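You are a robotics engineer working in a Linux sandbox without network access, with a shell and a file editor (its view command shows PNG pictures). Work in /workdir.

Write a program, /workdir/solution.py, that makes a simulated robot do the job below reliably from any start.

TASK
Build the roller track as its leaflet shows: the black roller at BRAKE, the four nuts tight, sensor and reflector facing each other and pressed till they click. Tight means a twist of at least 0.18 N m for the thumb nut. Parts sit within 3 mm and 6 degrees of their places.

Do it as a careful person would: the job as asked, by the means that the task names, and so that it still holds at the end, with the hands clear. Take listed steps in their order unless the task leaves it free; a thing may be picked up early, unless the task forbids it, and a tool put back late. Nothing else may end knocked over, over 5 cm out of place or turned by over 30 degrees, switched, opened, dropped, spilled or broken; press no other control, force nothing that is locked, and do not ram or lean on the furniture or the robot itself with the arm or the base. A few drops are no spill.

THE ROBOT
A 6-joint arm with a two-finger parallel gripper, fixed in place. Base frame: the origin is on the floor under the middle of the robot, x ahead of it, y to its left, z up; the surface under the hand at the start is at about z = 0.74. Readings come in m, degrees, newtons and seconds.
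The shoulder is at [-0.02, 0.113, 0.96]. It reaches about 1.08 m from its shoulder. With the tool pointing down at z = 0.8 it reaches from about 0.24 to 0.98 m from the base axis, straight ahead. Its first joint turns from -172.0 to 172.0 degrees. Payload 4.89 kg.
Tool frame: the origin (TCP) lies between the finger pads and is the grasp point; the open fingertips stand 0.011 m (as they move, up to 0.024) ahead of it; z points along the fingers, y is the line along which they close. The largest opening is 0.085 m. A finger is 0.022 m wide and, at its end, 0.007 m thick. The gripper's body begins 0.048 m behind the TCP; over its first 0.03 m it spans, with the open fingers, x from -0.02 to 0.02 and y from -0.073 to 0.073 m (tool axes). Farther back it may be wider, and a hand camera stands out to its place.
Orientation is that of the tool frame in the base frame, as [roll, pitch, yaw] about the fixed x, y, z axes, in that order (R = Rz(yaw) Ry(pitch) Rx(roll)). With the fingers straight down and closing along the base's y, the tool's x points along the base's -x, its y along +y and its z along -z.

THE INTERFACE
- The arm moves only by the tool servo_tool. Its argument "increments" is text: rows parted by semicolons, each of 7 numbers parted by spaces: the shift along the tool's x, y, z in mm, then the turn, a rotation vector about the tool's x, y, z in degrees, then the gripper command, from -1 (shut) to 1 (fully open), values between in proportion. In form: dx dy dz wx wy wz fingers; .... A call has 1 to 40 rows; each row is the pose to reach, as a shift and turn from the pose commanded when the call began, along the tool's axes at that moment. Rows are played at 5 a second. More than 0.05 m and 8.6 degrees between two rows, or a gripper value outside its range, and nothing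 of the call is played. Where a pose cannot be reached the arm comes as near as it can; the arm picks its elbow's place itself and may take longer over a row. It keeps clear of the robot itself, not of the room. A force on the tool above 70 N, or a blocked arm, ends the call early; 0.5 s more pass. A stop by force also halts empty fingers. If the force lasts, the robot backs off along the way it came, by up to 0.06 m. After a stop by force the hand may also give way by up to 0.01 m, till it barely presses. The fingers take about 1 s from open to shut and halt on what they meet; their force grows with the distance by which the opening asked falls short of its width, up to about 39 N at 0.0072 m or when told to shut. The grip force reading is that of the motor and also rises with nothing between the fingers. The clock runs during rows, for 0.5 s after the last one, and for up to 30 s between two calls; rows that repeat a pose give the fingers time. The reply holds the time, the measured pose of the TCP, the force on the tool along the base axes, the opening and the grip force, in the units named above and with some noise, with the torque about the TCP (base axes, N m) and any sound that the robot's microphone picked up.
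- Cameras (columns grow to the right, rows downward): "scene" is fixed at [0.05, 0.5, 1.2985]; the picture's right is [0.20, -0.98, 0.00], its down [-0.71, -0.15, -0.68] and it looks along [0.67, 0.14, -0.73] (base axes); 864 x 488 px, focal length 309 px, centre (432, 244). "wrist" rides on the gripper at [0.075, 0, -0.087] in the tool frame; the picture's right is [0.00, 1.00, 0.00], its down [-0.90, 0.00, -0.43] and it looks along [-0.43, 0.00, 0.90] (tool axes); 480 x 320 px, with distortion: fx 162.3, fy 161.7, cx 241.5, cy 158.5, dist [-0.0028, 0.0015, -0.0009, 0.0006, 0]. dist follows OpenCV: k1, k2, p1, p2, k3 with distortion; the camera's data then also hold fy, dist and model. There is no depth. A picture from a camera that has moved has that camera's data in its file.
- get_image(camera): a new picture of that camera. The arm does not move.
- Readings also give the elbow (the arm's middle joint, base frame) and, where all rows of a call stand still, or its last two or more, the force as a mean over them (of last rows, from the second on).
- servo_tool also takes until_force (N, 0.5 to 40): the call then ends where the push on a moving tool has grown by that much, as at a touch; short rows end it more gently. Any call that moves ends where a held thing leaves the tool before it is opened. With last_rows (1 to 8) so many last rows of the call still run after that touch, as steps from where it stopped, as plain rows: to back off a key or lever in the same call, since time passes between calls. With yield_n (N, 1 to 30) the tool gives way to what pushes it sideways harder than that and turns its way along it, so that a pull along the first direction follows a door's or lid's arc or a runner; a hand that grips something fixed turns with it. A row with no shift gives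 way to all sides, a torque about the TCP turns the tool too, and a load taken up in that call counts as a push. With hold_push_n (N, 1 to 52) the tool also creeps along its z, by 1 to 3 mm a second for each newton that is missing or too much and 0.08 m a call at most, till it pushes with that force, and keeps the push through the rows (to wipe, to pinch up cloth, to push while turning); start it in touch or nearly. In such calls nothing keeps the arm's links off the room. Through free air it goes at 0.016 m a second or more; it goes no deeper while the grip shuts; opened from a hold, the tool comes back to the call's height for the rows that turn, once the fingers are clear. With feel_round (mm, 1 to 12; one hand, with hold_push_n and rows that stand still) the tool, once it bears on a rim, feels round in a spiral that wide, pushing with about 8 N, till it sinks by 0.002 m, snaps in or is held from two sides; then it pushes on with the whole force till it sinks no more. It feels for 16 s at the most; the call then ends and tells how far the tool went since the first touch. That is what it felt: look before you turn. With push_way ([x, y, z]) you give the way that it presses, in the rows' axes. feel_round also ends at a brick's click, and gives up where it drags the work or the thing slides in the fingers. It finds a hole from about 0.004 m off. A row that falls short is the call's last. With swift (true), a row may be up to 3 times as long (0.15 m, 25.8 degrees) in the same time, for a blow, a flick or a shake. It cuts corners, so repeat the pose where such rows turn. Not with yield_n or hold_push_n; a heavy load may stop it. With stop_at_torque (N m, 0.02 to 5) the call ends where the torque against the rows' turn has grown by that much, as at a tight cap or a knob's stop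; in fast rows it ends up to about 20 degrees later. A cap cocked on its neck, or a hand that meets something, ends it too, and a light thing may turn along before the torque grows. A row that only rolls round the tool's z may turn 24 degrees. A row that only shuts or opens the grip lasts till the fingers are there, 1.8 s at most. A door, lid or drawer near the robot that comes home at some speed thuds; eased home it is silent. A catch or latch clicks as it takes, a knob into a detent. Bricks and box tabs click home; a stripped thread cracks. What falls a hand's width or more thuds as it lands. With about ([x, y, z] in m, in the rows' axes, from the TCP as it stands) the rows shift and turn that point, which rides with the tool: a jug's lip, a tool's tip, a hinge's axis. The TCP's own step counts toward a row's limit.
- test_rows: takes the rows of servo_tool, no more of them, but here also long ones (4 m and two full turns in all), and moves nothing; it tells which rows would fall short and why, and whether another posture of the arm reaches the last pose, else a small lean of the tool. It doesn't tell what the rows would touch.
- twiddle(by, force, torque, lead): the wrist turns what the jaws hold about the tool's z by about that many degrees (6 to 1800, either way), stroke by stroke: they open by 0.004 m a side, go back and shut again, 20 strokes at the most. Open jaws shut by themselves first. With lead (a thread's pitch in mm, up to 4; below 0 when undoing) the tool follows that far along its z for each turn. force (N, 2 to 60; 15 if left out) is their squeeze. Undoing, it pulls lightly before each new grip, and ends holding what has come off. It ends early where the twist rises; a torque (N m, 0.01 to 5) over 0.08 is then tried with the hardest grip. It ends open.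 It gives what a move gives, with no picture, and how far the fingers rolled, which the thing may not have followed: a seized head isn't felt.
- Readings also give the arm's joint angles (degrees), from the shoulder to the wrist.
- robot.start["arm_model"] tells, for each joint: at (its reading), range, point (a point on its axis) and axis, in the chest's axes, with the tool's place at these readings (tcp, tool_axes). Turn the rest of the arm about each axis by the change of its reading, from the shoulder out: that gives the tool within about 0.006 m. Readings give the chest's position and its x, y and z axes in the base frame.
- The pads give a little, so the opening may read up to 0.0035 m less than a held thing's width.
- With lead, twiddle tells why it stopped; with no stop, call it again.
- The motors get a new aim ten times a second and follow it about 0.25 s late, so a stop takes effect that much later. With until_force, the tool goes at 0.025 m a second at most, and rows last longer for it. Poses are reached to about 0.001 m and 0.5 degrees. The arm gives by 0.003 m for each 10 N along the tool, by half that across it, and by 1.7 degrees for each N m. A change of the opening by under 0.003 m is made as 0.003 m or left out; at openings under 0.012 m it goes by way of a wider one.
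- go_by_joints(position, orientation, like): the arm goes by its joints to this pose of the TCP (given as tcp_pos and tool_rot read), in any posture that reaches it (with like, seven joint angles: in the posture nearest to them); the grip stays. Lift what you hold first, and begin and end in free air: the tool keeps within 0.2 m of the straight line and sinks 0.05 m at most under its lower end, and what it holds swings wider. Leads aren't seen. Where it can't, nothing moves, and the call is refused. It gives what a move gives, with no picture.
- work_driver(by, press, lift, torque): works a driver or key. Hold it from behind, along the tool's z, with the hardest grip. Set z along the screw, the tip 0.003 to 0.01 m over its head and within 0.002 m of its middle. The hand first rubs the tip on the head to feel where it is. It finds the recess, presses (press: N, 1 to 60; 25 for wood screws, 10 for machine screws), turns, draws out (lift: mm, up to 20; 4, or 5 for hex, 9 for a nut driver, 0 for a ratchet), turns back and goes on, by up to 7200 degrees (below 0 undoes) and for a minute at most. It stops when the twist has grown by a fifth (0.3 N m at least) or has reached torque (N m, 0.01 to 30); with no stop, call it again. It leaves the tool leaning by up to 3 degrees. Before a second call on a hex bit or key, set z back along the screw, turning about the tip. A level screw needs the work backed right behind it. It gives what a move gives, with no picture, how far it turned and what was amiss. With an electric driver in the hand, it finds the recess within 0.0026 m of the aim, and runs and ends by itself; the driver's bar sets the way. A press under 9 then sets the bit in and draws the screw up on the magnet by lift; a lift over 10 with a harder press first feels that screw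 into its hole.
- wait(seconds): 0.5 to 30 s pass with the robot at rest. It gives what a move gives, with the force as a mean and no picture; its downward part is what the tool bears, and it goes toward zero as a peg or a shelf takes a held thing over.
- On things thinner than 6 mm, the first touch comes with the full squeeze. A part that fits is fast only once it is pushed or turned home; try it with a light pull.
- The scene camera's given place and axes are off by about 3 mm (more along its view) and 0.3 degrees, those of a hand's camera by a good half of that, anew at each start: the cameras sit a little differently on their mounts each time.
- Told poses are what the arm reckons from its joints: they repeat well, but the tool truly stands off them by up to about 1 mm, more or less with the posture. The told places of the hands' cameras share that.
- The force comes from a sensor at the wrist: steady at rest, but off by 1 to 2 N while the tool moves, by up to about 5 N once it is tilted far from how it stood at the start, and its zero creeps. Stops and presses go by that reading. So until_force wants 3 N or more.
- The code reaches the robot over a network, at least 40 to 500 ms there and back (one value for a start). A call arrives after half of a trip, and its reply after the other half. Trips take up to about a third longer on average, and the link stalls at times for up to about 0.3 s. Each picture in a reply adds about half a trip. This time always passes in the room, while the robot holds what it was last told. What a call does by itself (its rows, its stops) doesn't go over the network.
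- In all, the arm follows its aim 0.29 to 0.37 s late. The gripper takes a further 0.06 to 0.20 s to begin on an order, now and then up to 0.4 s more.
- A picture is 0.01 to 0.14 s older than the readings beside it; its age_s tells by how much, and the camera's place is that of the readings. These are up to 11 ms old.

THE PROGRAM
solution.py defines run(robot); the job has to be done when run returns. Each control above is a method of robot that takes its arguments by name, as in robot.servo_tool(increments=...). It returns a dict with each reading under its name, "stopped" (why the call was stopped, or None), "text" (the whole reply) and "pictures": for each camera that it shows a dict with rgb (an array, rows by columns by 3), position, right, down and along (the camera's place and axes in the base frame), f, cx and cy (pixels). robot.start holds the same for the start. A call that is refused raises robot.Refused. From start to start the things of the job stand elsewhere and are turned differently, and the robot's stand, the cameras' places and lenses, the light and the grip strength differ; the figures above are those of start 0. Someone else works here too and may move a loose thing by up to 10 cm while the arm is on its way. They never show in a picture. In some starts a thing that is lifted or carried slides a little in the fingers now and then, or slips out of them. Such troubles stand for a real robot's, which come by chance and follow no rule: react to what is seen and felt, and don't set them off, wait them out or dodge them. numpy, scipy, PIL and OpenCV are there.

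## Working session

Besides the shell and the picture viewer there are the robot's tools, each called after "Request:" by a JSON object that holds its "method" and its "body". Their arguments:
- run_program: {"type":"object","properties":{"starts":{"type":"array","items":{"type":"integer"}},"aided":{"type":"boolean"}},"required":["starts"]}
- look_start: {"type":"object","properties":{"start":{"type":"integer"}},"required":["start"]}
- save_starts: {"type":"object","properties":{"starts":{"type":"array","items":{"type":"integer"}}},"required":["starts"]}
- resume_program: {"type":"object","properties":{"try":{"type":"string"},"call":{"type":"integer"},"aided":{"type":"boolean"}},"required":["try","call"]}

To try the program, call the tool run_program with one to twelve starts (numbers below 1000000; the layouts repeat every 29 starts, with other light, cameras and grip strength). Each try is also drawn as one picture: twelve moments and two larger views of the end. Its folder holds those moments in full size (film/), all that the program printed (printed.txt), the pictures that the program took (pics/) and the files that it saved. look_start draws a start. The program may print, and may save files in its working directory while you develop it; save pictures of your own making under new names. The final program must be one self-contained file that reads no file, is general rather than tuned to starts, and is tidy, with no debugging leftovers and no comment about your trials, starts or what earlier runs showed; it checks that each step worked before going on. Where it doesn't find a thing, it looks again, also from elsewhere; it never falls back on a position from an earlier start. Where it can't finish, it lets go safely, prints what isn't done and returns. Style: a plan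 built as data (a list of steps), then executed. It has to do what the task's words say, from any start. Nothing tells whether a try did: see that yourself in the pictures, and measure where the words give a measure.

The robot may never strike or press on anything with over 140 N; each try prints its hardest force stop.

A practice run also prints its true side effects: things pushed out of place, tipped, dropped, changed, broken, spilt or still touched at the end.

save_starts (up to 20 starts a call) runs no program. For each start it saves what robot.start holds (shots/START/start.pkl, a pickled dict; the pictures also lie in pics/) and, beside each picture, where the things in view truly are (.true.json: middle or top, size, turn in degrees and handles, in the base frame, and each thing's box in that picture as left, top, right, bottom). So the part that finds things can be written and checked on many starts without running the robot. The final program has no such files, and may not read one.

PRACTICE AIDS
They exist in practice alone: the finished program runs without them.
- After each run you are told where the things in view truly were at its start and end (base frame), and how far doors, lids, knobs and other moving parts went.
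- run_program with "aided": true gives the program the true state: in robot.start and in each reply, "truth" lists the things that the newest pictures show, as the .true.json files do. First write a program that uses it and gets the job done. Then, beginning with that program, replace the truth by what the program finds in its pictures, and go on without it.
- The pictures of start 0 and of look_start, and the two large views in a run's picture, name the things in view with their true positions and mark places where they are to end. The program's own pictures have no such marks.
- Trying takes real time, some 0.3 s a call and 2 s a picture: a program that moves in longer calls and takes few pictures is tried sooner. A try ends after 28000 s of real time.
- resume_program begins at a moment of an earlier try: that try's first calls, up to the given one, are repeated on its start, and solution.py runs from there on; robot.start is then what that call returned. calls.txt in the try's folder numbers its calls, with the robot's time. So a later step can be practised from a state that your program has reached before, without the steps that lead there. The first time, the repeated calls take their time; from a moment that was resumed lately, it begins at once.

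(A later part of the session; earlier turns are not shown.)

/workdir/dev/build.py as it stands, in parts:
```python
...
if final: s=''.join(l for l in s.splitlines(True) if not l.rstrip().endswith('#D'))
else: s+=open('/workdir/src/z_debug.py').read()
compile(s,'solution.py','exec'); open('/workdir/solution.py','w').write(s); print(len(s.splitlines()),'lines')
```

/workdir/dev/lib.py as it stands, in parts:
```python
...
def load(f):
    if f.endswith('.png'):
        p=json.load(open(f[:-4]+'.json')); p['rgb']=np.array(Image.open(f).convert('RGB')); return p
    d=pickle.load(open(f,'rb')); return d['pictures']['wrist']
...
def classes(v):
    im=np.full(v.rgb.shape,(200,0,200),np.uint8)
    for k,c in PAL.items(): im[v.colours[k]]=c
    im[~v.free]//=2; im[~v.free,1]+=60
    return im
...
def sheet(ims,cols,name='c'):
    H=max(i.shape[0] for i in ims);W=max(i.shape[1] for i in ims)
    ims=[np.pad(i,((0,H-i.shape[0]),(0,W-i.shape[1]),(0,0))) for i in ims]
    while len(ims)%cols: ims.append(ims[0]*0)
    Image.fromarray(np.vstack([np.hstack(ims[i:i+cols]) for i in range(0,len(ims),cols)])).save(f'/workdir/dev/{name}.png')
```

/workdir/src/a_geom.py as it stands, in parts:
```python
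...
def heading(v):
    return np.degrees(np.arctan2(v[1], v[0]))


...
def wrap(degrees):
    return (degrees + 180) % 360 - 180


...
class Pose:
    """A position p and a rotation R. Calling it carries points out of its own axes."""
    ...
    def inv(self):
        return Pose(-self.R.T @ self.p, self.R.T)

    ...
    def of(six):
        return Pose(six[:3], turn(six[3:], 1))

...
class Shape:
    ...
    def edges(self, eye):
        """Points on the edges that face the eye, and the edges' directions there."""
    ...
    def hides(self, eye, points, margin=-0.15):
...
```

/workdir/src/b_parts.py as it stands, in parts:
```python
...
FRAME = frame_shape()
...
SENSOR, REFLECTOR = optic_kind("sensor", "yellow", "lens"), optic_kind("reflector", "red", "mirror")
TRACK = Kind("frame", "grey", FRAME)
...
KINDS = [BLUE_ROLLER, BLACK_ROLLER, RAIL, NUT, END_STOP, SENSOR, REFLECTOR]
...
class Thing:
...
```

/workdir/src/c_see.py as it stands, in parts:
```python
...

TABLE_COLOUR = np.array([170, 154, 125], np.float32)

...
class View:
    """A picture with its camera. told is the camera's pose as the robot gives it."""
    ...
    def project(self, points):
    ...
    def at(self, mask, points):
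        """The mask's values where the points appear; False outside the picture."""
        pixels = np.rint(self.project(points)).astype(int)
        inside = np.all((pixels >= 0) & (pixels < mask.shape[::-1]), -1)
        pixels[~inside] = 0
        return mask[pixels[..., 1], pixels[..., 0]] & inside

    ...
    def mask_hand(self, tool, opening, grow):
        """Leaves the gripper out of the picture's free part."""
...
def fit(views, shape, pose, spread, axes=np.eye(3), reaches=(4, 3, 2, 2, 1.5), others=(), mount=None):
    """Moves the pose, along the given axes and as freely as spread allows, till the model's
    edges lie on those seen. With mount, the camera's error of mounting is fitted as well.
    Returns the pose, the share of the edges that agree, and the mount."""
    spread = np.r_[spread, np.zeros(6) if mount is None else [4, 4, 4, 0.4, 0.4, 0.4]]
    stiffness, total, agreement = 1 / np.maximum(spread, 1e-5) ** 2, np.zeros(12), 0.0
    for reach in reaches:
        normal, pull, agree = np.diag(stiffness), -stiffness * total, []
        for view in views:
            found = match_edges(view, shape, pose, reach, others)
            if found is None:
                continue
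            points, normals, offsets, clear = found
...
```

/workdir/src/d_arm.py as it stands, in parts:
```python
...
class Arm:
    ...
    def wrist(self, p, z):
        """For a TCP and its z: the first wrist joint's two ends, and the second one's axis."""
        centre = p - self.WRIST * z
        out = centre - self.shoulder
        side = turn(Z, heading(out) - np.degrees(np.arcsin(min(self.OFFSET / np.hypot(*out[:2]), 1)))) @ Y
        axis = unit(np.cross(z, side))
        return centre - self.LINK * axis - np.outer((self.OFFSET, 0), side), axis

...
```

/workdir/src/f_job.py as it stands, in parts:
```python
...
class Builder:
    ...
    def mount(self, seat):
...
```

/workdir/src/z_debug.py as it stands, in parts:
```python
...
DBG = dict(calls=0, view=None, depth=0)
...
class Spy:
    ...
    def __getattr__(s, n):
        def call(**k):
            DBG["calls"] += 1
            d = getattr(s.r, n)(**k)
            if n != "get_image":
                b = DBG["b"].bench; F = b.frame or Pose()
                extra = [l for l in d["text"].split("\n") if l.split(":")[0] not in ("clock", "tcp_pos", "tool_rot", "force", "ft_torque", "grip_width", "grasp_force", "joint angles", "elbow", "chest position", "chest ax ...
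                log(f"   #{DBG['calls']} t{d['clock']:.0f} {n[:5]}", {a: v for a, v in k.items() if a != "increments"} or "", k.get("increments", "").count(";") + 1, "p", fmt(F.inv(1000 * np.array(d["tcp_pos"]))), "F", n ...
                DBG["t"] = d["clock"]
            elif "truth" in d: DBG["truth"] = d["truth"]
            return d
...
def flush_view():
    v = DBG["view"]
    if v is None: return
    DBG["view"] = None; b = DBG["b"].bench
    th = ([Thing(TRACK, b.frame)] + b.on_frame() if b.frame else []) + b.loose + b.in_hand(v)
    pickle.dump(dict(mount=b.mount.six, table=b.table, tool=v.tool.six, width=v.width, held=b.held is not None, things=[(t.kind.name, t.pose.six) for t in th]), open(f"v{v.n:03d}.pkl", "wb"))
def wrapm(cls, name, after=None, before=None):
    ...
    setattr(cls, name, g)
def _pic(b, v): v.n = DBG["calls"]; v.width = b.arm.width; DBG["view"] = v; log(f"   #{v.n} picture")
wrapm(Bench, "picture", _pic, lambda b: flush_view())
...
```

```bash
cd /workdir && ls runs/009_start0 | head -5; grep -n "==" runs/009_start0/log.txt; sed -n 1,75p runs/009_start0/log.txt | cut -c1-330
```

```text
calls.txt
film
film.png
log.txt
pics
37:== mount black roller at BRAKE
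73:== mount blue roller 1
109:== mount blue roller 2
145:== mount blue roller 3
181:== mount blue roller 4
217:== mount blue roller 5
253:== mount blue roller 6
292:== mount guide rail 1
328:== mount guide rail 2
364:== mount thumb nut 1
403:== mount thumb nut 2
442:== mount thumb nut 3
481:== mount thumb nut 4
520:== mount end stop
556:== mount reflector
   #1 t2 servo  8 p [469.50 473.20 1138.80] F [-0.2  0.3 -0.3] w 85.1 
        err [-0.41 0.16 0.26 -0.01 0.10 0.10]
   #2 picture
   #3 t4 servo  3 p [479.60 519.30 1139.30] F [ 0.1 -0.3  0.1] w 85.1 
        err [0.81 0.56 -0.07 0.01 0.00 -0.09]
   #4 picture
   #5 t6 servo  6 p [0.97 -19.65 336.00] F [-0.4 -0.4  0.8] w 85.1 
        err [-0.31 -0.96 -0.51 -0.02 -0.30 0.06]
   #6 picture
   #7 t10 servo  17 p [-32.78 -17.92 183.30] F [ 0.1 -0.1 -0.1] w 85.1 
        err [0.00 -0.72 0.11 0.30 0.20 -0.34]
   #8 picture
   #9 t14 servo  13 p [-32.53 -59.21 154.90] F [-0.6  0.5  0. ] w 85.1 
        err [0.27 0.64 0.00 0.27 -0.30 0.25]
   #10 picture
   #11 t18 servo  17 p [-13.31 2.77 175.40] F [ 0.2 -0.8  0.2] w 85.1 
        err [-0.33 0.05 0.17 -0.32 0.10 0.06]
   #12 picture
   #13 t22 servo  14 p [33.06 -18.64 183.60] F [ 0.1  0.2 -0.4] w 85.1 
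        err [0.35 0.07 -0.19 0.10 -0.00 -0.44]
   #14 picture
 mount [-1.24 -0.04 -3.78 0.19 0.31 -0.46] table 738.92 [537.33 592.82 738.92 0.00 0.00 -45.12]
 survey
   #15 t27 servo  17 p [-331.39 -119.09 306.18] F [-0.4  0.5  0.3] w 85.1 
        err [-1.61 0.69 0.45 0.14 -0.10 0.36]
   #16 picture
  observe 0.2s 9 new: blue roller[-438    4   17]0.95(0.85, 1.0, 1.0) blue roller[-379   18   18]0.90(0.86, 0.92, 1.0) blue roller[-262   48   16]0.91(0.85, 0.94, 1.0) black roller[-320   32   18]0.93(0.86, 0.97, 1.0) guide rail[  14 -238    7]0.94(0.81, 1.0, 1.0) guide rail[  26 -137    7]0.97(0.92, 1.0, 1.0) thumb nut[-216 -28
   #17 t30 servo  13 p [-0.11 -122.44 306.28] F [-0.7  0.3  0.6] w 85.1 
        err [-0.70 -0.61 0.51 -0.36 -0.10 -0.24]
   #18 picture
  observe 0.3s 16 new: blue roller[252  16  17]0.66(0.92, 0.94, 0.5) blue roller[313  22  16]0.79(0.86, 0.75, 1.0) blue roller[369  26  19]0.82(0.83, 0.82, 1.0) thumb nut[ 400 -259    6]0.74(0.51, 0.86, 1.0) thumb nut[365 -80   6]0.89(0.67, 1.0, 1.0) end stop[ 352 -250   17]0.97(0.94, 0.99, 1.0) reflector[ 332 -164    8]0.92(0.8
   #19 t34 servo  13 p [329.20 -126.36 308.28] F [-0.4 -0.1  0.3] w 85.1 
        err [1.12 0.06 -1.20 -0.06 0.20 0.35]
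   #20 picture
  observe 0.2s 16 new: gone:
 draw_frame_near
== mount black roller at BRAKE
 route 0.1s black roller [-323.   30.   16.] [(0, 5, 0.0), (0, 7, 0.0)]
 take   
   #21 t41 servo  24 p [-321.59 30.48 98.98] F [-0.2  0.2  0.3] w 42.3 
        err [2.50 0.73 2.21 0.10 -0.00 -0.24]
   #22 picture
  observe 0.1s 16 new: gone:
   #23 t43 servo  4 p [-317.71 35.65 78.08] F [-0.2  0.4  0.4] w 42.3 
        err [0.09 -0.29 -0.06 0.10 0.00 0.06]
   #24 t46 servo {'until_force': 6} 10 p [-318.35 35.44 45.08] F [-0.4  0.7  0.4] w 42.3 
        err [0.15 0.38 -0.06 0.10 0.00 0.06]
   #25 t48 servo {'until_force': 6} 8 p [-318.35 36.15 32.48] F [0.4 0.4 0.3] w 42.3 
        err [-0.54 0.22 0.54 0.10 0.00 0.06]
   #26 t50 servo  1 p [-318.49 36.15 32.78] F [-0.1  0.1  0.7] w 29.1 
   #27 t52 servo  8 p [-317.50 35.73 82.78] F [-0.6  0.8 -1.4] w 29.1 
        err [0.07 -0.51 0.24 0.10 0.10 0.06]
 insert black roller at BRAKE 
   #28 t55 servo  13 p [-145.53 0.65 91.68] F [ 0.1  0.8 -1.3] w 29.1 
        err [-0.65 -0.47 1.02 -0.20 0.10 -0.32]
   #29 picture
  held 0.86 [-0.73 -0.76 -0.83 0.00 -1.55 -0.20]
  frame 0.92 [538.52 593.60 -45.09]
   #30 t57 servo  4 p [-146.60 -0.33 85.28] F [-0.3  1.3 -1.5] w 29.1 
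        err [-0.04 -0.16 -0.39 -0.00 -0.05 0.01]
   #31 t58 servo  3 p [-146.81 -0.40 81.08] F [ 0.2  0.6 -0.7] w 29.1 
        err [0.01 0.05 0.31 -0.00 -0.05 0.01]
   #32 t59 servo  2 p [-146.81 -0.12 79.18] F [ 0.3  1.6 -1.3] w 29.1 
        err [-0.26 0.05 -0.30 -0.00 -0.05 0.01]
   #33 t63 servo {'until_force': 6} 16 p [-147.16 -0.05 60.38] F [-0.6  0.6 -0.1] w 29.1 stopped in row 16: the force on the tool changed by as much as was asked; the commanded pose now lies on the row's line, as far along as the tool got
        err [-0.24 0.41 -3.50 -0.00 -0.35 0.01]
   #34 t64 servo  1 p [-147.23 -0.12 60.28] F [-0.5  0.8 -0.2] w 37.2 
   #35 t67 servo  9 p [-147.09 1.15 130.08] F [-0.6 -0.  -0.2] w 37.2 
        err [0.19 -0.26 0.19 0.00 0.00 0.00]
 check black roller at BRAKE
   #36 picture
  frame 0.92 [538.93 593.40 -45.11]
== mount blue roller 1
 route 0.3s blue roller [249.  13.  15.] [(0, -28, 0.0), (8, 1, 0.0)]
 take   
```

```bash
cd /workdir && sed -i 's/"|".join(extra))/"|".join(extra).replace("the force on the tool changed by as much as was asked; the commanded pose now lies on the row'"'"'s line, as far along as the tool got","touch"))/' src/z_debug.py; f(){ sed -n "$1" runs/009_start0/log.txt | grep -v "^        err" | sed 's/the force on the tool changed.*/touch/' | cut -c1-420; }; f 304,327p; f 376,402p; f 430,437p;  f 534,700p; tail -22 runs/009_start3/log.txt | grep -v "^        err" | cut -c1-300
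```

```text
   #140 t273 servo  1 p [7.96 -139.60 26.68] F [0.5 0.8 0.4] w 16.0 
   #141 t275 servo  8 p [7.96 -139.89 76.48] F [-0.3  1.1 -0.8] w 16.0 
 insert guide rail 1 
   #142 t278 servo  11 p [-26.50 60.71 129.58] F [0.2 0.8 0.2] w 16.0 
   #143 picture
  held 1.0 [0.49 -0.69 -1.01 -0.01 0.33 -0.28]
  frame 0.94 [537.66 592.17 -45.08]
   #144 t280 servo  4 p [-25.46 60.89 122.78] F [ 0.4  1.1 -0.3] w 16.0 
   #145 t281 servo  3 p [-25.53 61.11 119.38] F [0.3 0.6 0.1] w 16.0 
   #146 t282 servo  2 p [-25.46 60.89 117.08] F [-0.6  0.4  0.3] w 16.0 
   #147 t287 servo {'until_force': 6} 24 p [-26.17 60.89 86.48] F [-0.5  0.1  0.6] w 16.0 stopped in row 24: touch
   #148 t289 servo  1 p [-26.17 60.89 86.48] F [-0.3  0.3  0.5] w 24.1 
   #149 t292 servo  9 p [-26.24 60.82 156.68] F [0.3 0.8 0.1] w 24.1 
 check guide rail 1
   #150 picture
  frame 0.92 [537.71 592.03 -45.14]
   #172 t336 servo  1 p [-185.93 -134.59 26.38] F [-0.1  0.6 -0.2] w 26.0 
   #173 t338 servo  8 p [-186.15 -134.94 77.18] F [ 0.1  0.4 -0.3] w 26.0 
 insert thumb nut 1 
   #174 t340 servo  8 p [-123.05 -59.87 131.08] F [-0.   0.6  0.3] w 26.0 
   #175 picture
  held 0.71 [-1.64 -0.37 0.55 -0.00 0.00 -0.00]
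  frame 0.91 [538.15 593.67 -45.09]
   #176 t342 servo  4 p [-123.70 -61.59 124.38] F [-0.5  0.6  0.2] w 26.0 
   #177 t343 servo  3 p [-123.84 -61.45 121.08] F [-0.   1.4  0.5] w 26.0 
   #178 t344 servo  2 p [-124.06 -61.52 119.18] F [0.4 0.9 0. ] w 26.0 
   #179 t347 servo {'until_force': 6} 13 p [-123.99 -60.89 112.98] F [0.1 1.6 0.2] w 26.0 stopped in row 8: touch
   #180 t411 twidd {'by': 1800, 'force': 15, 'torque': 0.27, 'lead': 1} 1 p [-123.99 -60.04 111.18] F [-0.4  0.4  0.5] w 38.9 fingers rolled: 1030.0|strokes: 7
   #181 t474 twidd {'by': 1800, 'force': 15, 'torque': 0.27, 'lead': 1} 1 p [-124.55 -59.47 110.08] F [0.1 0.4 0.1] w 38.9 fingers rolled: 900.0|strokes: 6
   #182 t520 twidd {'by': 1800, 'force': 15, 'torque': 0.27, 'lead': 1} 1 p [-124.06 -59.54 109.98] F [ 0.8  0.1 -0.2] w 39.2 fingers rolled: 384.0|strokes: 5|stopped: the twist at the wrist rose to the torque asked for
   #183 t521 servo  1 p [-124.06 -59.54 109.98] F [ 0.3  0.6 -0.1] w 47.3 
   #184 t523 servo  9 p [-123.92 -59.54 180.08] F [-0.1  0.7  0. ] w 47.3 
 check thumb nut 1
   #185 picture
  frame 0.92 [537.98 593.36 -45.10]
   #198 t548 servo {'until_force': 6} 13 p [-123.81 59.54 113.38] F [-0.9  1.4  0.8] w 25.5 stopped in row 8: touch
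   #199 t612 twidd {'by': 1800, 'force': 15, 'torque': 0.27, 'lead': 1} 1 p [-124.44 60.31 113.18] F [-0.2  0.8  0.2] w 38.4 fingers rolled: 1030.0|strokes: 7
   #200 t675 twidd {'by': 1800, 'force': 15, 'torque': 0.27, 'lead': 1} 1 p [-124.09 60.81 110.48] F [-0.6  0.1  0.2] w 38.4 fingers rolled: 900.0|strokes: 6
   #201 t721 twidd {'by': 1800, 'force': 15, 'torque': 0.27, 'lead': 1} 1 p [-124.44 60.03 110.58] F [-0.4  0.4  0.2] w 38.1 fingers rolled: 362.0|strokes: 5|stopped: the twist at the wrist rose to the torque asked for
   #202 t722 servo  1 p [-124.44 60.03 110.68] F [0.1 0.1 0.1] w 45.9 
   #203 t725 servo  9 p [-125.15 59.89 180.98] F [-0.1  0.5 -0.2] w 46.5 
   #249 t1146 servo  8 p [348.04 -253.37 89.48] F [-0.4  0.2 -1.3] w 17.9 
 insert end stop 
   #250 t1149 servo  15 p [168.63 -0.09 119.08] F [-0.2  0.8  0. ] w 17.9 
   #251 picture
  held 0.93 [-2.04 -0.77 -0.43 0.04 -0.52 -0.26]
  frame 0.81 [536.53 591.86 -45.06]
   #252 t1151 servo  4 p [167.26 -1.95 112.58] F [ 0.1  0.4 -0.1] w 17.9 
   #253 t1152 servo  3 p [167.11 -1.52 108.88] F [-0.1  0.4  0.2] w 17.9 
   #254 t1153 servo  2 p [167.26 -1.38 106.38] F [0.4 0.8 0.4] w 17.9 
   #255 t1158 servo {'until_force': 6} 18 p [167.11 -1.52 83.38] F [0.3 0.4 1.2] w 17.9 stopped in row 18: touch
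   #256 t1159 servo  1 p [167.11 -1.52 83.38] F [0.1 0.3 0.8] w 26.0 
   #257 t1162 servo  9 p [166.97 -0.68 152.88] F [ 0.1  0.3 -0.2] w 26.0 
 check end stop
   #258 picture
  frame 0.9 [537.02 591.75 -45.24]
== mount reflector
 study 
   #259 t1166 servo  19 p [307.68 -166.13 90.78] F [-0.6  0.1 -0.1] w 26.0 
   #260 picture
  observe 0.1s 2 new: gone:
   #261 t1172 servo  24 p [343.25 -183.37 90.58] F [-0.1  0.5  1. ] w 26.0 
   #262 picture
  observe 0.1s 2 new: gone:
  attitudes [(np.float64(1.038), [0, -1, 0]), (np.float64(1.036), [0, -1, 0]), (np.float64(0.972), [1, 0, 0]), (np.float64(0.965), [1, 0, 0])]
   #263 t1180 servo  32 p [316.59 -148.20 93.78] F [-0.1 -0.4  0.2] w 26.0 
   #264 picture
  observe 0.1s 2 new: gone:
  attitudes [(np.float64(1.028), [0, -1, 0]), (np.float64(1.024), [0, -1, 0]), (np.float64(0.968), [1, 0, 0]), (np.float64(0.956), [1, 0, 0])]
   #265 t1188 servo  40 p [350.59 -163.76 94.08] F [0.4 1.  1.1] w 26.0 
   #266 picture
  observe 0.1s 2 new: gone:
  attitudes [(np.float64(1.04), [0, -1, 0]), (np.float64(1.037), [0, -1, 0]), (np.float64(0.979), [1, 0, 0]), (np.float64(0.965), [-1, 0, 0])]
   #267 t1194 servo  24 p [319.22 -185.45 94.18] F [-0.4  0.4  0.5] w 26.0 
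   #268 picture
  observe 0.1s 2 new: gone:
  attitudes [(np.float64(1.039), [0, -1, 0]), (np.float64(1.038), [0, -1, 0]), (np.float64(0.965), [1, 0, 0]), (np.float64(0.956), [-1, 0, 0])]
 route 0.0s reflector [ 329. -166.   11.] None
 free_spot
   #269 t1198 servo  14 p [-0.83 -217.92 271.38] F [ 1.  -0.1  0.1] w 26.0 
   #270 picture
  observe 0.1s 2 new: gone:
 route 1.3s reflector [ 329. -166.   11.] [(45, -28, 0.0), (45, 22, 0.0), (0, 39, 0.0), (0, -8, 0.0)]
 take   
   #271 t1204 servo  16 p [317.49 -244.29 80.28] F [-0.4  1.7 -0.3] w 36.1 
   #272 picture
  observe 0.0s 2 new: gone:
   #273 t1206 servo  4 p [318.76 -227.39 62.08] F [-0.6  1.3 -0.1] w 36.1 
   #274 t1209 servo {'until_force': 6} 10 p [322.97 -204.11 39.58] F [-0.9  1.1 -0.4] w 36.1 
   #275 t1211 servo {'until_force': 6} 8 p [324.99 -196.53 30.48] F [-0.6  1.2 -0.3] w 36.1 
   #276 t1212 servo  1 p [324.92 -196.60 30.48] F [-0.7  1.6  0.2] w 22.1 
   #277 t1215 servo  8 p [319.71 -217.20 71.38] F [-0.7  1.6 -1.1] w 22.1 
 put_down 
   #278 t1220 servo  25 p [12.28 -205.70 77.28] F [ 1.  -0.1  1.3] w 22.1 
   #279 picture
  held 1.0 [-4.49 0.00 5.45 0.00 -1.48 -0.01]
  frame 0.84 [536.20 590.74 -45.68]
   #280 t1222 servo  2 p [14.06 -204.51 85.18] F [0.3 0.1 0.7] w 22.1 
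   #281 picture
  held 1.0 [-1.28 0.00 1.88 0.00 -0.16 -0.01]
  frame 0.86 [536.08 590.51 -45.73]
   #282 t1227 servo {'until_force': 4} 20 p [13.09 -203.35 57.78] F [0.9 1.2 1.3] w 22.1 
   #283 t1228 servo  1 p [13.09 -203.35 57.78] F [0.8 1.  1.9] w 38.9 
   #284 t1230 servo  9 p [49.12 -167.24 105.68] F [1.3 0.2 1. ] w 38.9 
 study 
   #285 t1234 servo  16 p [-17.73 -231.82 104.18] F [0. 0. 0.] w 38.9 
   #286 picture
  observe 0.0s 2 new: gone:
   #287 t1240 servo  24 p [20.09 -225.67 103.88] F [-0.4  1.2  0.6] w 38.9 
   #288 picture
  observe 0.0s 2 new: gone:
  attitudes [(np.float64(0.946), [0, 0, 1]), (np.float64(0.778), [0, 0, -1]), (np.float64(0.751), [0, 0, -1]), (np.float64(0.742), [0, 0, -1])]
 route 0.0s reflector [  -0. -221.   20.] [(1, 38, 0.0), (0, -7, 0.0)]
 take   
   #289 t1245 servo  21 p [-0.09 -217.73 114.88] F [-0.1  0.4  0.5] w 35.6 
   #290 picture
  observe 0.0s 2 new: gone:
   #291 t1247 servo  4 p [-0.02 -217.80 90.58] F [-0.2  0.1  0.5] w 35.6 
   #292 t1250 servo {'until_force': 6} 10 p [0.33 -217.72 57.28] F [-0.5  0.5  0.6] w 35.6 
   #293 t1252 servo {'until_force': 6} 8 p [0.40 -217.65 45.18] F [-0.4  0.6  0.3] w 35.6 
   #294 t1253 servo  1 p [0.40 -217.65 45.28] F [-0.7  0.6  0.7] w 22.1 
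   #295 t1255 servo  8 p [0.68 -217.37 94.88] F [0.3 0.8 0. ] w 22.1 
 insert reflector 
   #296 t1259 servo  15 p [60.51 86.14 134.78] F [0.1 0.6 0.2] w 22.1 
   #297 picture
  held 0.97 [0.62 -0.68 -1.71 0.01 -2.59 -0.00]
  frame 0.43 [536.08 590.51 -45.73]
!! TROUBLE the frame isn't where it was
END 1259.2 297 14.573499557
   #134 t267 servo  1 p [128.87 -8.05 59.15] F [-1.   0.5 -0.9] w 36.6 
   #135 t269 servo  9 p [135.97 4.48 128.15] F [-0.4  1.  -0.6] w 37.4 
 check blue roller 6
   #136 picture
  frame 0.89 [603.90 460.79 129.19]
== mount guide rail 1
 route 0.0s guide rail [   6. -148.    9.] [(0, 74, 0), (0, 80, 0)]
 take   
   #137 t274 servo  19 p [9.44 153.84 96.85] F [-0.1  0.6 -0.4] w 25.9 
   #138 picture
  observe 0.1s 9 new: gone:
   #139 t276 servo  4 p [9.63 154.08 70.85] F [-0.   0.1  0.1] w 25.9 
   #140 t278 servo {'until_force': 6} 10 p [9.54 153.50 38.95] F [0.  0.4 0.3] w 25.9 
   #141 t281 servo {'until_force': 6} 8 p [8.99 154.08 27.45] F [ 0.1  0.4 -0.1] w 25.9 
   #142 t282 servo  1 p [8.99 154.08 27.45] F [0.2 0.6 0.1] w 0.0 
!! TROUBLE the fingers missed the guide rail
END 282.3 142 6.927253999
```

```bash
cd /workdir && cat >> dev/lib.py <<'E'
ALL={k.name:k for k in KINDS+[TRACK]}
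def rundir(r): return sorted(glob.glob(f'/workdir/runs/{r}'))[-1] if '_' in r else sorted(glob.glob(f'/workdir/runs/*_start{r}'))[-1]
def rv(r,n):
    r=rundir(r); d=pickle.load(open(f'{r}/v{n:03d}.pkl','rb'))
    v=View(load(f'{r}/pics/{n:03d}_wrist.png'),Pose.of(d['mount'])); v.tool=Pose.of(d['tool']); v.mask_hand(v.tool,d['width'],3)
    v.things=[Thing(ALL[k],Pose.of(p)) for k,p in d['things']]; v.table=d['table']; v.held=d['held']; v.width=d['width']; return v
def overlay(v,sc,things=None,im=None):
    things=v.things if things is None else things
    im=cv2.resize(v.rgb.clip(0,255).astype(np.uint8) if im is None else im,None,fx=sc,fy=sc,interpolation=cv2.INTER_CUBIC)
    for t in things:
        e=t.pose.inv(v.eye.p); P,_=t.kind.shape.edges(e); P=t.pose(P[~t.kind.shape.hides(e,P)])
        P=P[v.at(v.free,P)]
        for o in things:
            if o is not t and len(P): P=P[~o.kind.shape.hides(o.pose.inv(v.eye.p),o.pose.inv(P))]
        for p in np.rint((v.project(P)+.5)*sc-.5).astype(int):
            if 0<=p[0]<im.shape[1] and 0<=p[1]<im.shape[0]: im[p[1],p[0]]=(0,255,0) if t.kind is TRACK else (0,255,255)
    return im
E
cat > dev/ov.py <<'E'
from lib import *
# ov.py scale cols run:n[c|r][@x0,y0,x1,y1] ...
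sc=float(sys.argv[1]); ims=[]; run=None; crop=None
for a in sys.argv[3:]:
    if '@' in a: a,c=a.split('@'); crop=[int(int(x)*sc) for x in c.split(',')] if c else None
    if ':' in a: run,a=a.split(':')
    v=rv(run,int(a.rstrip('cr')))
    im=overlay(v,sc,[] if a[-1] in 'rc' else None,classes(v) if a[-1]=='c' else None)
    if crop: im=im[crop[1]:crop[3],crop[0]:crop[2]].copy()
    cv2.putText(im,f'{run}:{a}',(3,14),0,.5,(255,0,255),1); ims.append(im)
sheet(ims,int(sys.argv[2]))
E
cd dev && python3 ov.py 2.6 3 0:175@140,90,340,260 251 297 279 260r 262r
```

```text
Traceback (most recent call last):
  File "/workdir/dev/ov.py", line 7, in <module>
    v=rv(run,int(a.rstrip('cr')))
  File "/workdir/dev/lib.py", line 36, in rv
    v=View(load(f'{r}/pics/{n:03d}_wrist.png'),Pose.of(d['mount'])); v.tool=Pose.of(d['tool']); v.mask_hand(v.tool,d['width'],3)
           ~~~~^^^^^^^^^^^^^^^^^^^^^^^^^^^^^^^
  File "/workdir/dev/lib.py", line 8, in load
    p=json.load(open(f[:-4]+'.json')); p['rgb']=np.array(Image.open(f).convert('RGB')); return p
                ~~~~^^^^^^^^^^^^^^^^
FileNotFoundError: [Errno 2] No such file or directory: '/workdir/runs/009_start0/pics/175_wrist.json'
```

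View /workdir/dev/c.png

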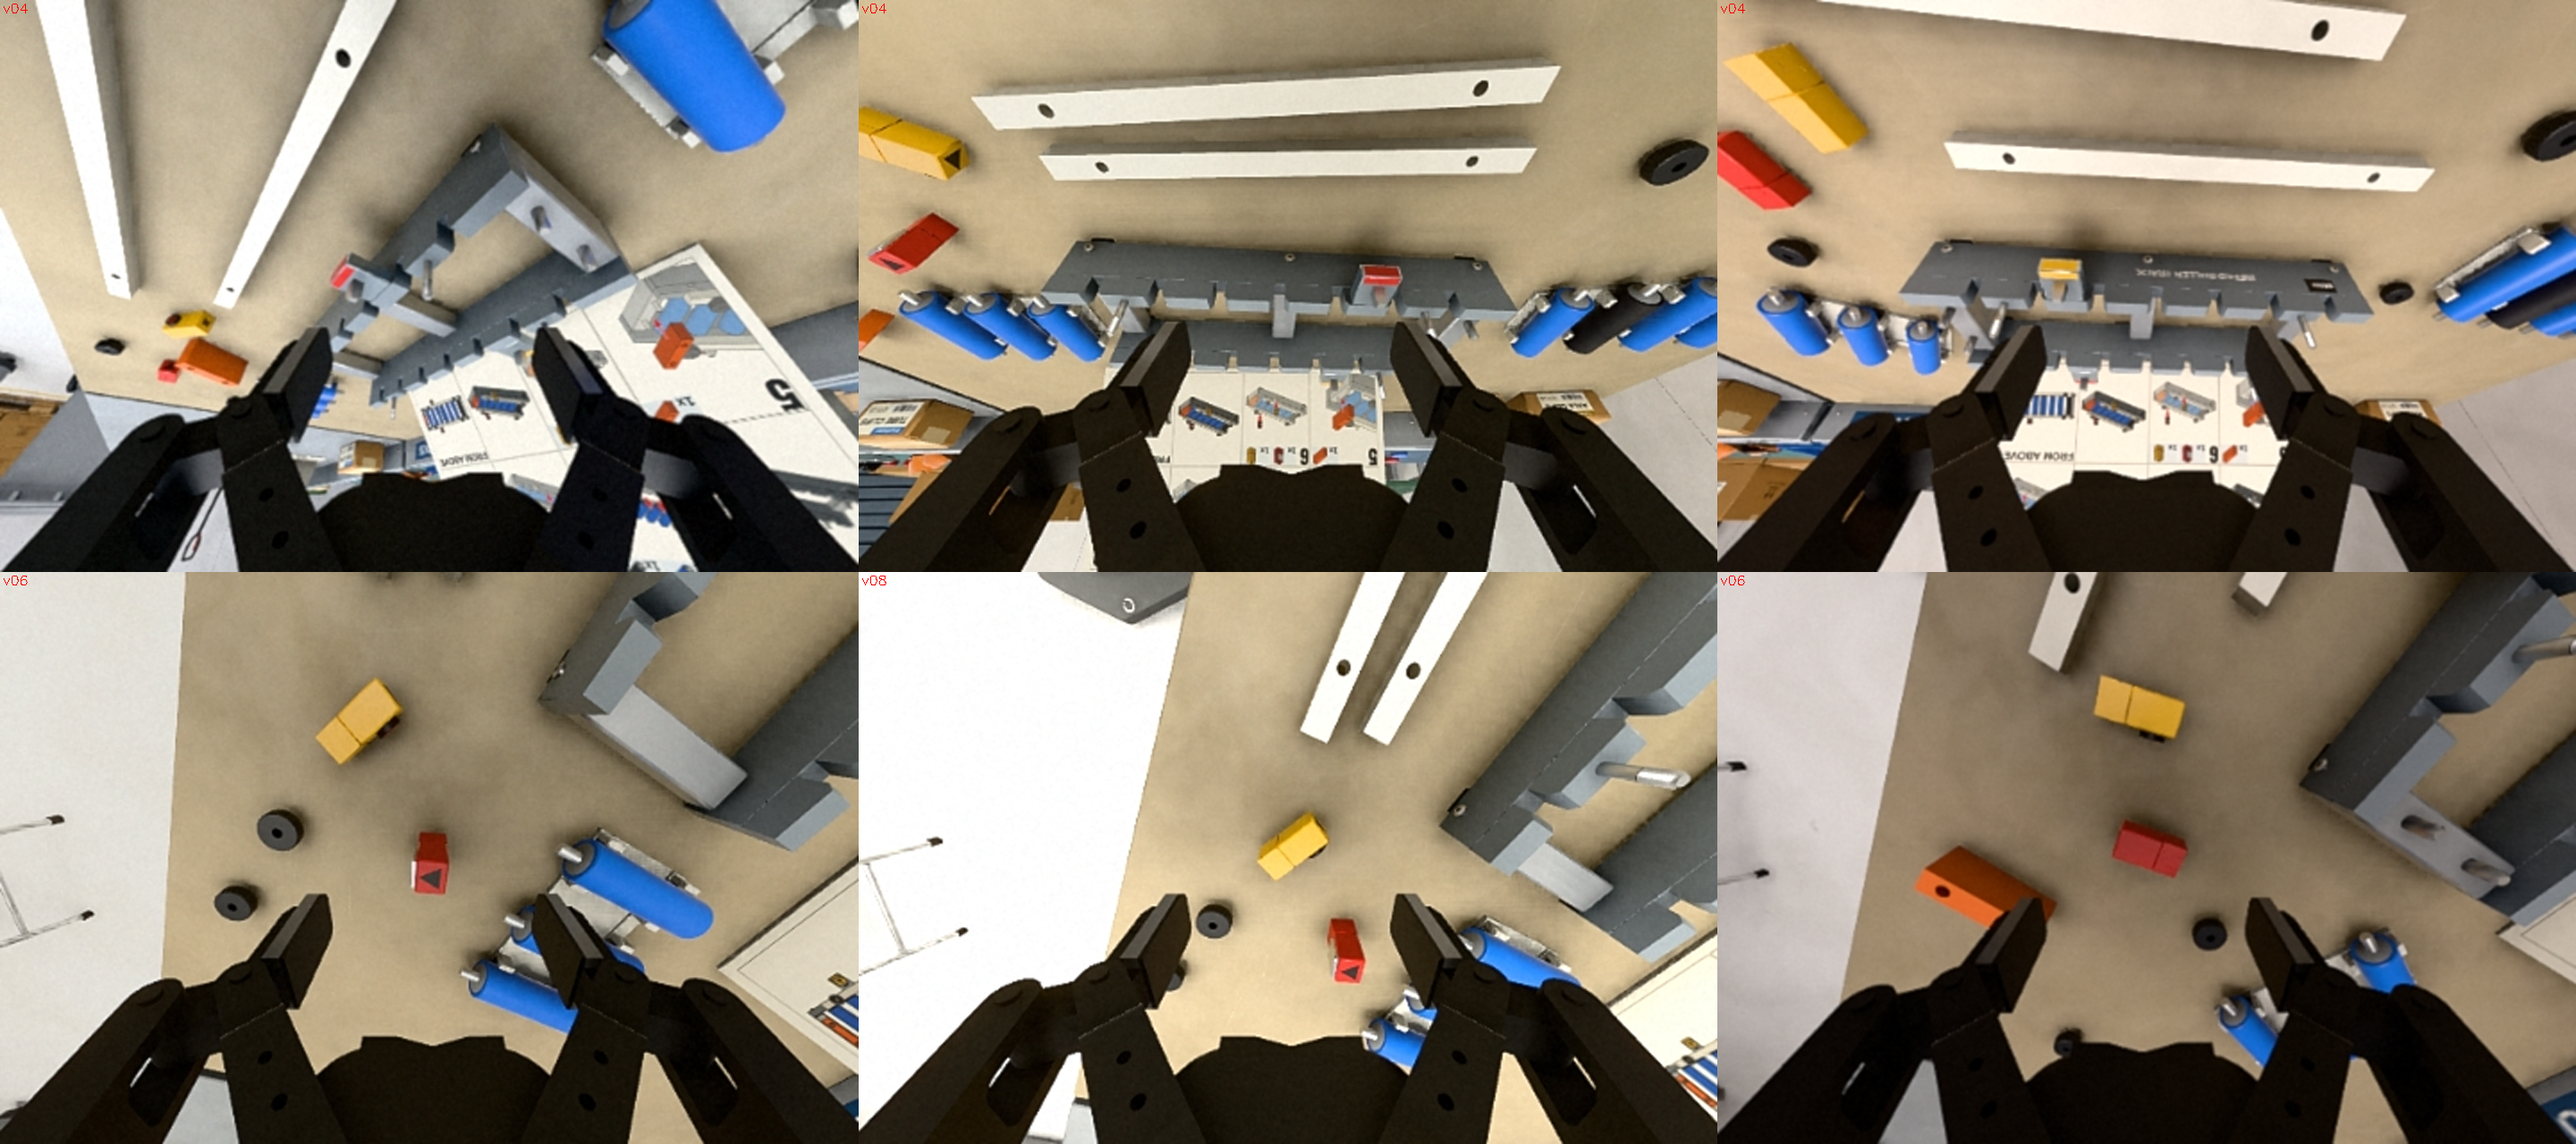

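```bash
cd /workdir && ls runs/009_start0/pics | tr '\n' ' '; ls runs/009_start0 | wc -l; du -sh runs/009_start0; df -h /workdir | tail -1
```

```text
000_scene.json 000_scene.png 000_wrist.json 000_wrist.png 002_wrist.json 002_wrist.png 004_wrist.json 004_wrist.png 007_wrist.json 007_wrist.png 009_wrist.json 009_wrist.png 012_wrist.json 012_wrist.png 014_wrist.json 014_wrist.png 017_wrist.json 017_wrist.png 019_wrist.json 019_wrist.png 022_wrist.json 022_wrist.png 024_wrist.json 024_wrist.png 027_wrist.json 027_wrist.png 036_wrist.json 036_wrist.png 044_wrist.json 044_wrist.png 047_wrist.json 047_wrist.png 056_wrist.json 056_wrist.png 064_wrist.json 064_wrist.png 067_wrist.json 067_wrist.png 076_wrist.json 076_wrist.png 084_wrist.json 084_wrist.png 087_wrist.json 087_wrist.png 095_wrist.json 095_wrist.png 104_wrist.json 104_wrist.png 106_wrist.json 106_wrist.png 115_wrist.json 115_wrist.png 123_wrist.json 123_wrist.png 125_wrist.json 125_wrist.png 134_wrist.json 134_wrist.png 142_wrist.json 142_wrist.png 144_wrist.json 144_wrist.png 152_wrist.json 152_wrist.png 163_wrist.json 163_wrist.png 165_wrist.json 165_wrist.png 173_wrist.json 173_wrist.png 181_wrist.json 181_wrist.png 183_wrist.json 183_wrist.png 191_wrist.json 191_wrist.png 199_wrist.json 199_wrist.png 201_wrist.json 201_wrist.png 209_wrist.json 209_wrist.png 222_wrist.json 222_wrist.png 224_wrist.json 224_wrist.png 231_wrist.json 231_wrist.png 245_wrist.json 245_wrist.png 247_wrist.json 247_wrist.png 254_wrist.json 254_wrist.png 267_wrist.json 267_wrist.png 269_wrist.json 269_wrist.png 276_wrist.json 276_wrist.png 288_wrist.json 288_wrist.png 290_wrist.json 290_wrist.png 298_wrist.json 298_wrist.png 305_wrist.json 305_wrist.png 307_wrist.json 307_wrist.png 309_wrist.json 309_wrist.png 311_wrist.json 311_wrist.png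 313_wrist.json 313_wrist.png 315_wrist.json 315_wrist.png 317_wrist.json 317_wrist.png 320_wrist.json 320_wrist.png 327_wrist.json 327_wrist.png 329_wrist.json 329_wrist.png 334_wrist.json 334_wrist.png 336_wrist.json 336_wrist.png 338_wrist.json 338_wrist.png 345_wrist.json 345_wrist.png 72
19M	runs/009_start0
/dev/vda        252G  1.7G   80G   2% /
```

```bash
cd /workdir && python3 - <<'E'
p='/workdir/src/z_debug.py'; s=open(p).read()
s=s.replace('''            elif "truth" in d: DBG["truth"] = d["truth"]''','''            else: DBG["truth"] = d.get("truth"); DBG["pic"] = d["pictures"]["wrist"]''')
s=s.replace("dict(mount=b.mount.six,","dict(pic=v.pic, truth=v.truth, mount=b.mount.six,").replace("v.width = b.arm.width;","v.width = b.arm.width; v.pic = DBG['pic']; v.truth = DBG['truth'];")
open(p,'w').write(s)
p='/workdir/dev/lib.py'; s=open(p).read()
s=s.replace("v=View(load(f'{r}/pics/{n:03d}_wrist.png'),","v=View(d.get('pic') or load(sorted(glob.glob(f'{r}/pics/*wrist.png'))[1+sorted(glob.glob(f'{r}/v*.pkl')).index(f'{r}/v{n:03d}.pkl')]),").replace("v.table=d['table'];","v.table=d['table']; v.truth=d.get('truth');")
open(p,'w').write(s)
E
cd dev && rm c.png; python3 ov.py 2.6 3 0:175@140,90,340,260 251 297 279 260r 262r
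```

```text
(no output)
```

View /workdir/dev/c.png

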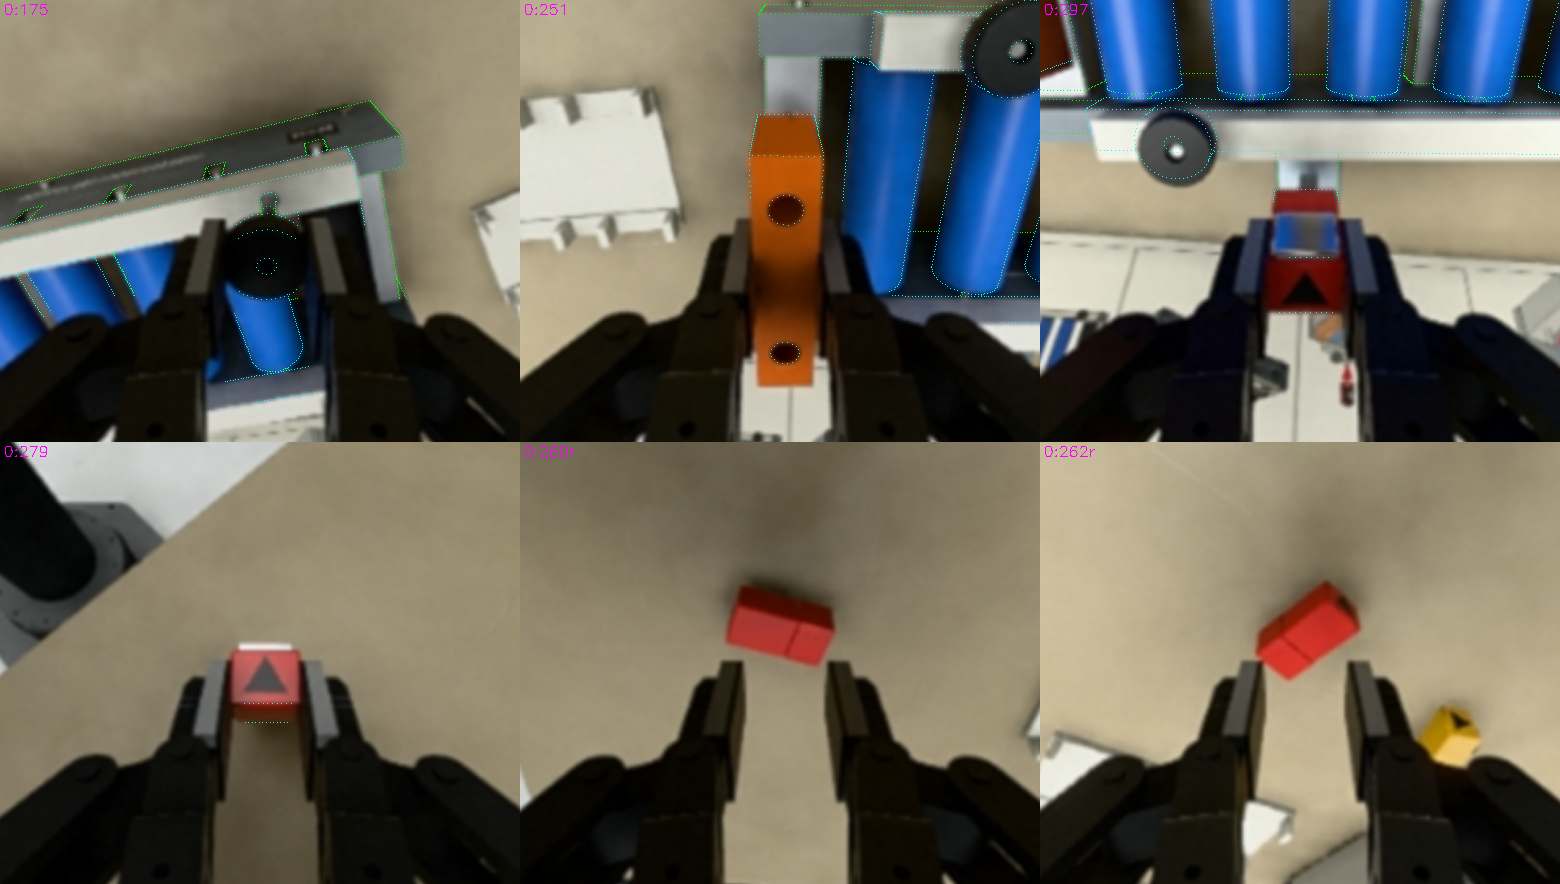

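```bash
cd /workdir/dev && cat > t5.py <<'E'
from lib import *
def rect(v,pose,o,u,w,su,sw,k=9):
    a,b=np.meshgrid(np.arange(-su*k,su*k)/k,np.arange(sw*k,-sw*k,-1)/k)
    P=pose(np.array(o)+a[...,None]*u+b[...,None]*w); px=v.project(P).astype(np.float32)
    im=cv2.remap(v.rgb,px,None,cv2.INTER_CUBIC).clip(0,255); im=(255*(im/255)**0.7).astype(np.uint8)
    for i in range(-25,26,5):
        for j in range(-25,26,5):
            x,y=int((i+su)*k),int((sw-j)*k)
            if 0<=x<im.shape[1]-1 and 0<=y<im.shape[0]-1: im[y:y+2,x:x+2]=(0,255,0) if i or j else (0,255,255)
    return im
ims=[]
vs=[rv('009_start0',n) for n in (286,288,290)]
t=[t for t in vs[-1].things if t.kind is REFLECTOR][0]
pose,a,_=fit(vs,REFLECTOR.shape,t.pose,(3,3,1,0,0,5)); print(a,pose.six)
for v in vs: ims.append(rect(v,pose,(0,0,22),X,Y,15,15))
for v in vs:
    if pose.inv(v.eye.p)[1]>30: ims.append(rect(v,pose,(0,11,8),X,Z,15,18))
v=rv('009_start0',297); ims.append(rect(v,v.things[-1].pose,(0,11,8),X,Z,15,18))
sheet(ims,6)
E
python3 t5.py
```

```text
0.9140127388535032 [380.96 438.23 760.2   -0.56  -0.07  91.73]
```

View /workdir/dev/c.png

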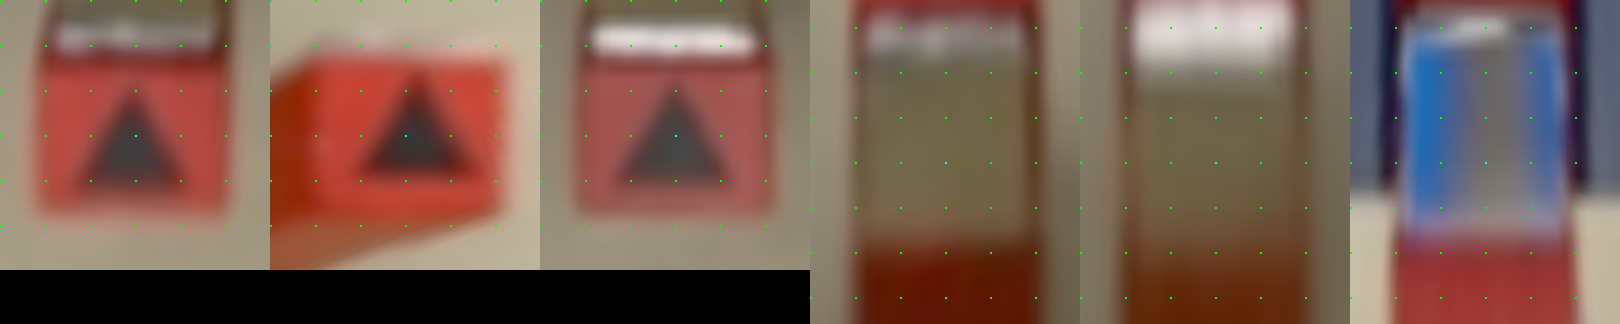

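```bash
cd /workdir && python3 - <<'E'
p='/workdir/src/c_see.py'; s=open(p).read()
s=s.replace("[4, 4, 4, 0.4, 0.4, 0.4]","MOUNT_SPREAD")
s=s.replace('''TABLE_COLOUR = np''','''MOUNT_SPREAD = (0.3, 0.3, 0.6, 0.03, 0.03, 0.03)
TABLE_COLOUR = np''')
open(p,'w').write(s)
E
cd dev; cat > t6.py <<'E'
import lib
from lib import *
for run in ('009_start0','009_start3'):
  ns=[int(f[-7:-4]) for f in sorted(glob.glob(rundir(run)+'/v*.pkl'))]
  helds=[v for v in (rv(run,n) for n in ns[10:40]) if v.held]
  for k,zs in ((1,1),(4,.3),(8,.15),(14,.1),(25,0.05)):
    lib.MOUNT_SPREAD=np.array([2,2,4,.2,.2,.2])/k
    vs=[rv(run,n) for n in ns[2:7]]
    F=vs[0].things[0].pose; F.p[2]=740
    for v in vs: v.eye=v.told; v.mask_hand(v.tool,85,8)
    pose,a,m=fit(vs,FRAME,F,(9,9,zs,.1/k**.5,.1/k**.5,3),mount=Pose(),reaches=(6,5,4,3,2,2,1.5,1.5))
    out=[]
    for v in helds:
        v.eye=v.told*m; t=v.things[-1]; p,_,_=fit([v],t.kind.shape,t.pose,(5,2,2,.1,3,1),v.tool.R); h=v.tool.inv*p; out.append([h.p[1],wrap(2*heading(h.R[:,1 if 'roller' in t.kind.name else 0]))/2])
    print(run,k,round(a,2),m.six,pose.six,np.median(out,0))
E
python3 t6.py
```

```text
009_start0 1 0.89 [-1.12 -0.08 -3.76  0.19  0.29 -0.37] [537.35 592.81 738.93  -0.01  -0.04 -45.21] [-0.67  0.05]
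009_start0 4 0.89 [-0.41 -0.28 -3.79  0.14  0.13 -0.05] [537.43 592.75 739.09   0.02  -0.04 -45.56] [-0.5   0.27]
009_start0 8 0.89 [-0.03 -0.41 -3.93  0.09  0.05 -0.01] [537.44 592.74 739.33   0.01  -0.04 -45.62] [-0.32  0.34]
009_start0 14 0.88 [ 0.1  -0.53 -3.88  0.06  0.02  0.  ] [537.44 592.72 739.45   0.    -0.03 -45.64] [-0.26  0.36]
009_start0 25 0.86 [ 0.13 -0.52 -3.59  0.04  0.01  0.  ] [537.47 592.7  739.7   -0.    -0.02 -45.63] [-0.25  0.37]
009_start3 1 0.9 [ 0.01  2.69 -1.16 -0.03  0.2  -0.08] [603.81 460.62 740.55  -0.01  -0.1  129.14] [ 0.78 -0.16]
009_start3 4 0.9 [ 0.33  2.41 -0.95 -0.07  0.12 -0.  ] [603.83 460.54 740.33  -0.02  -0.06 129.04] [ 0.91 -0.07]
009_start3 8 0.9 [ 0.54  2.13 -0.67 -0.09  0.07  0.  ] [603.84 460.46 740.05  -0.03  -0.03 129.01] [ 1.01 -0.06]
009_start3 14 0.9 [ 0.61  1.91 -0.4  -0.09  0.05  0.  ] [603.81 460.36 739.83  -0.02  -0.01 129.01] [ 1.03 -0.05]
009_start3 25 0.88 [ 0.54  1.54 -0.1  -0.08  0.03  0.  ] [603.66 460.12 739.8   -0.02   0.   129.01] [ 0.94 -0.05]
```

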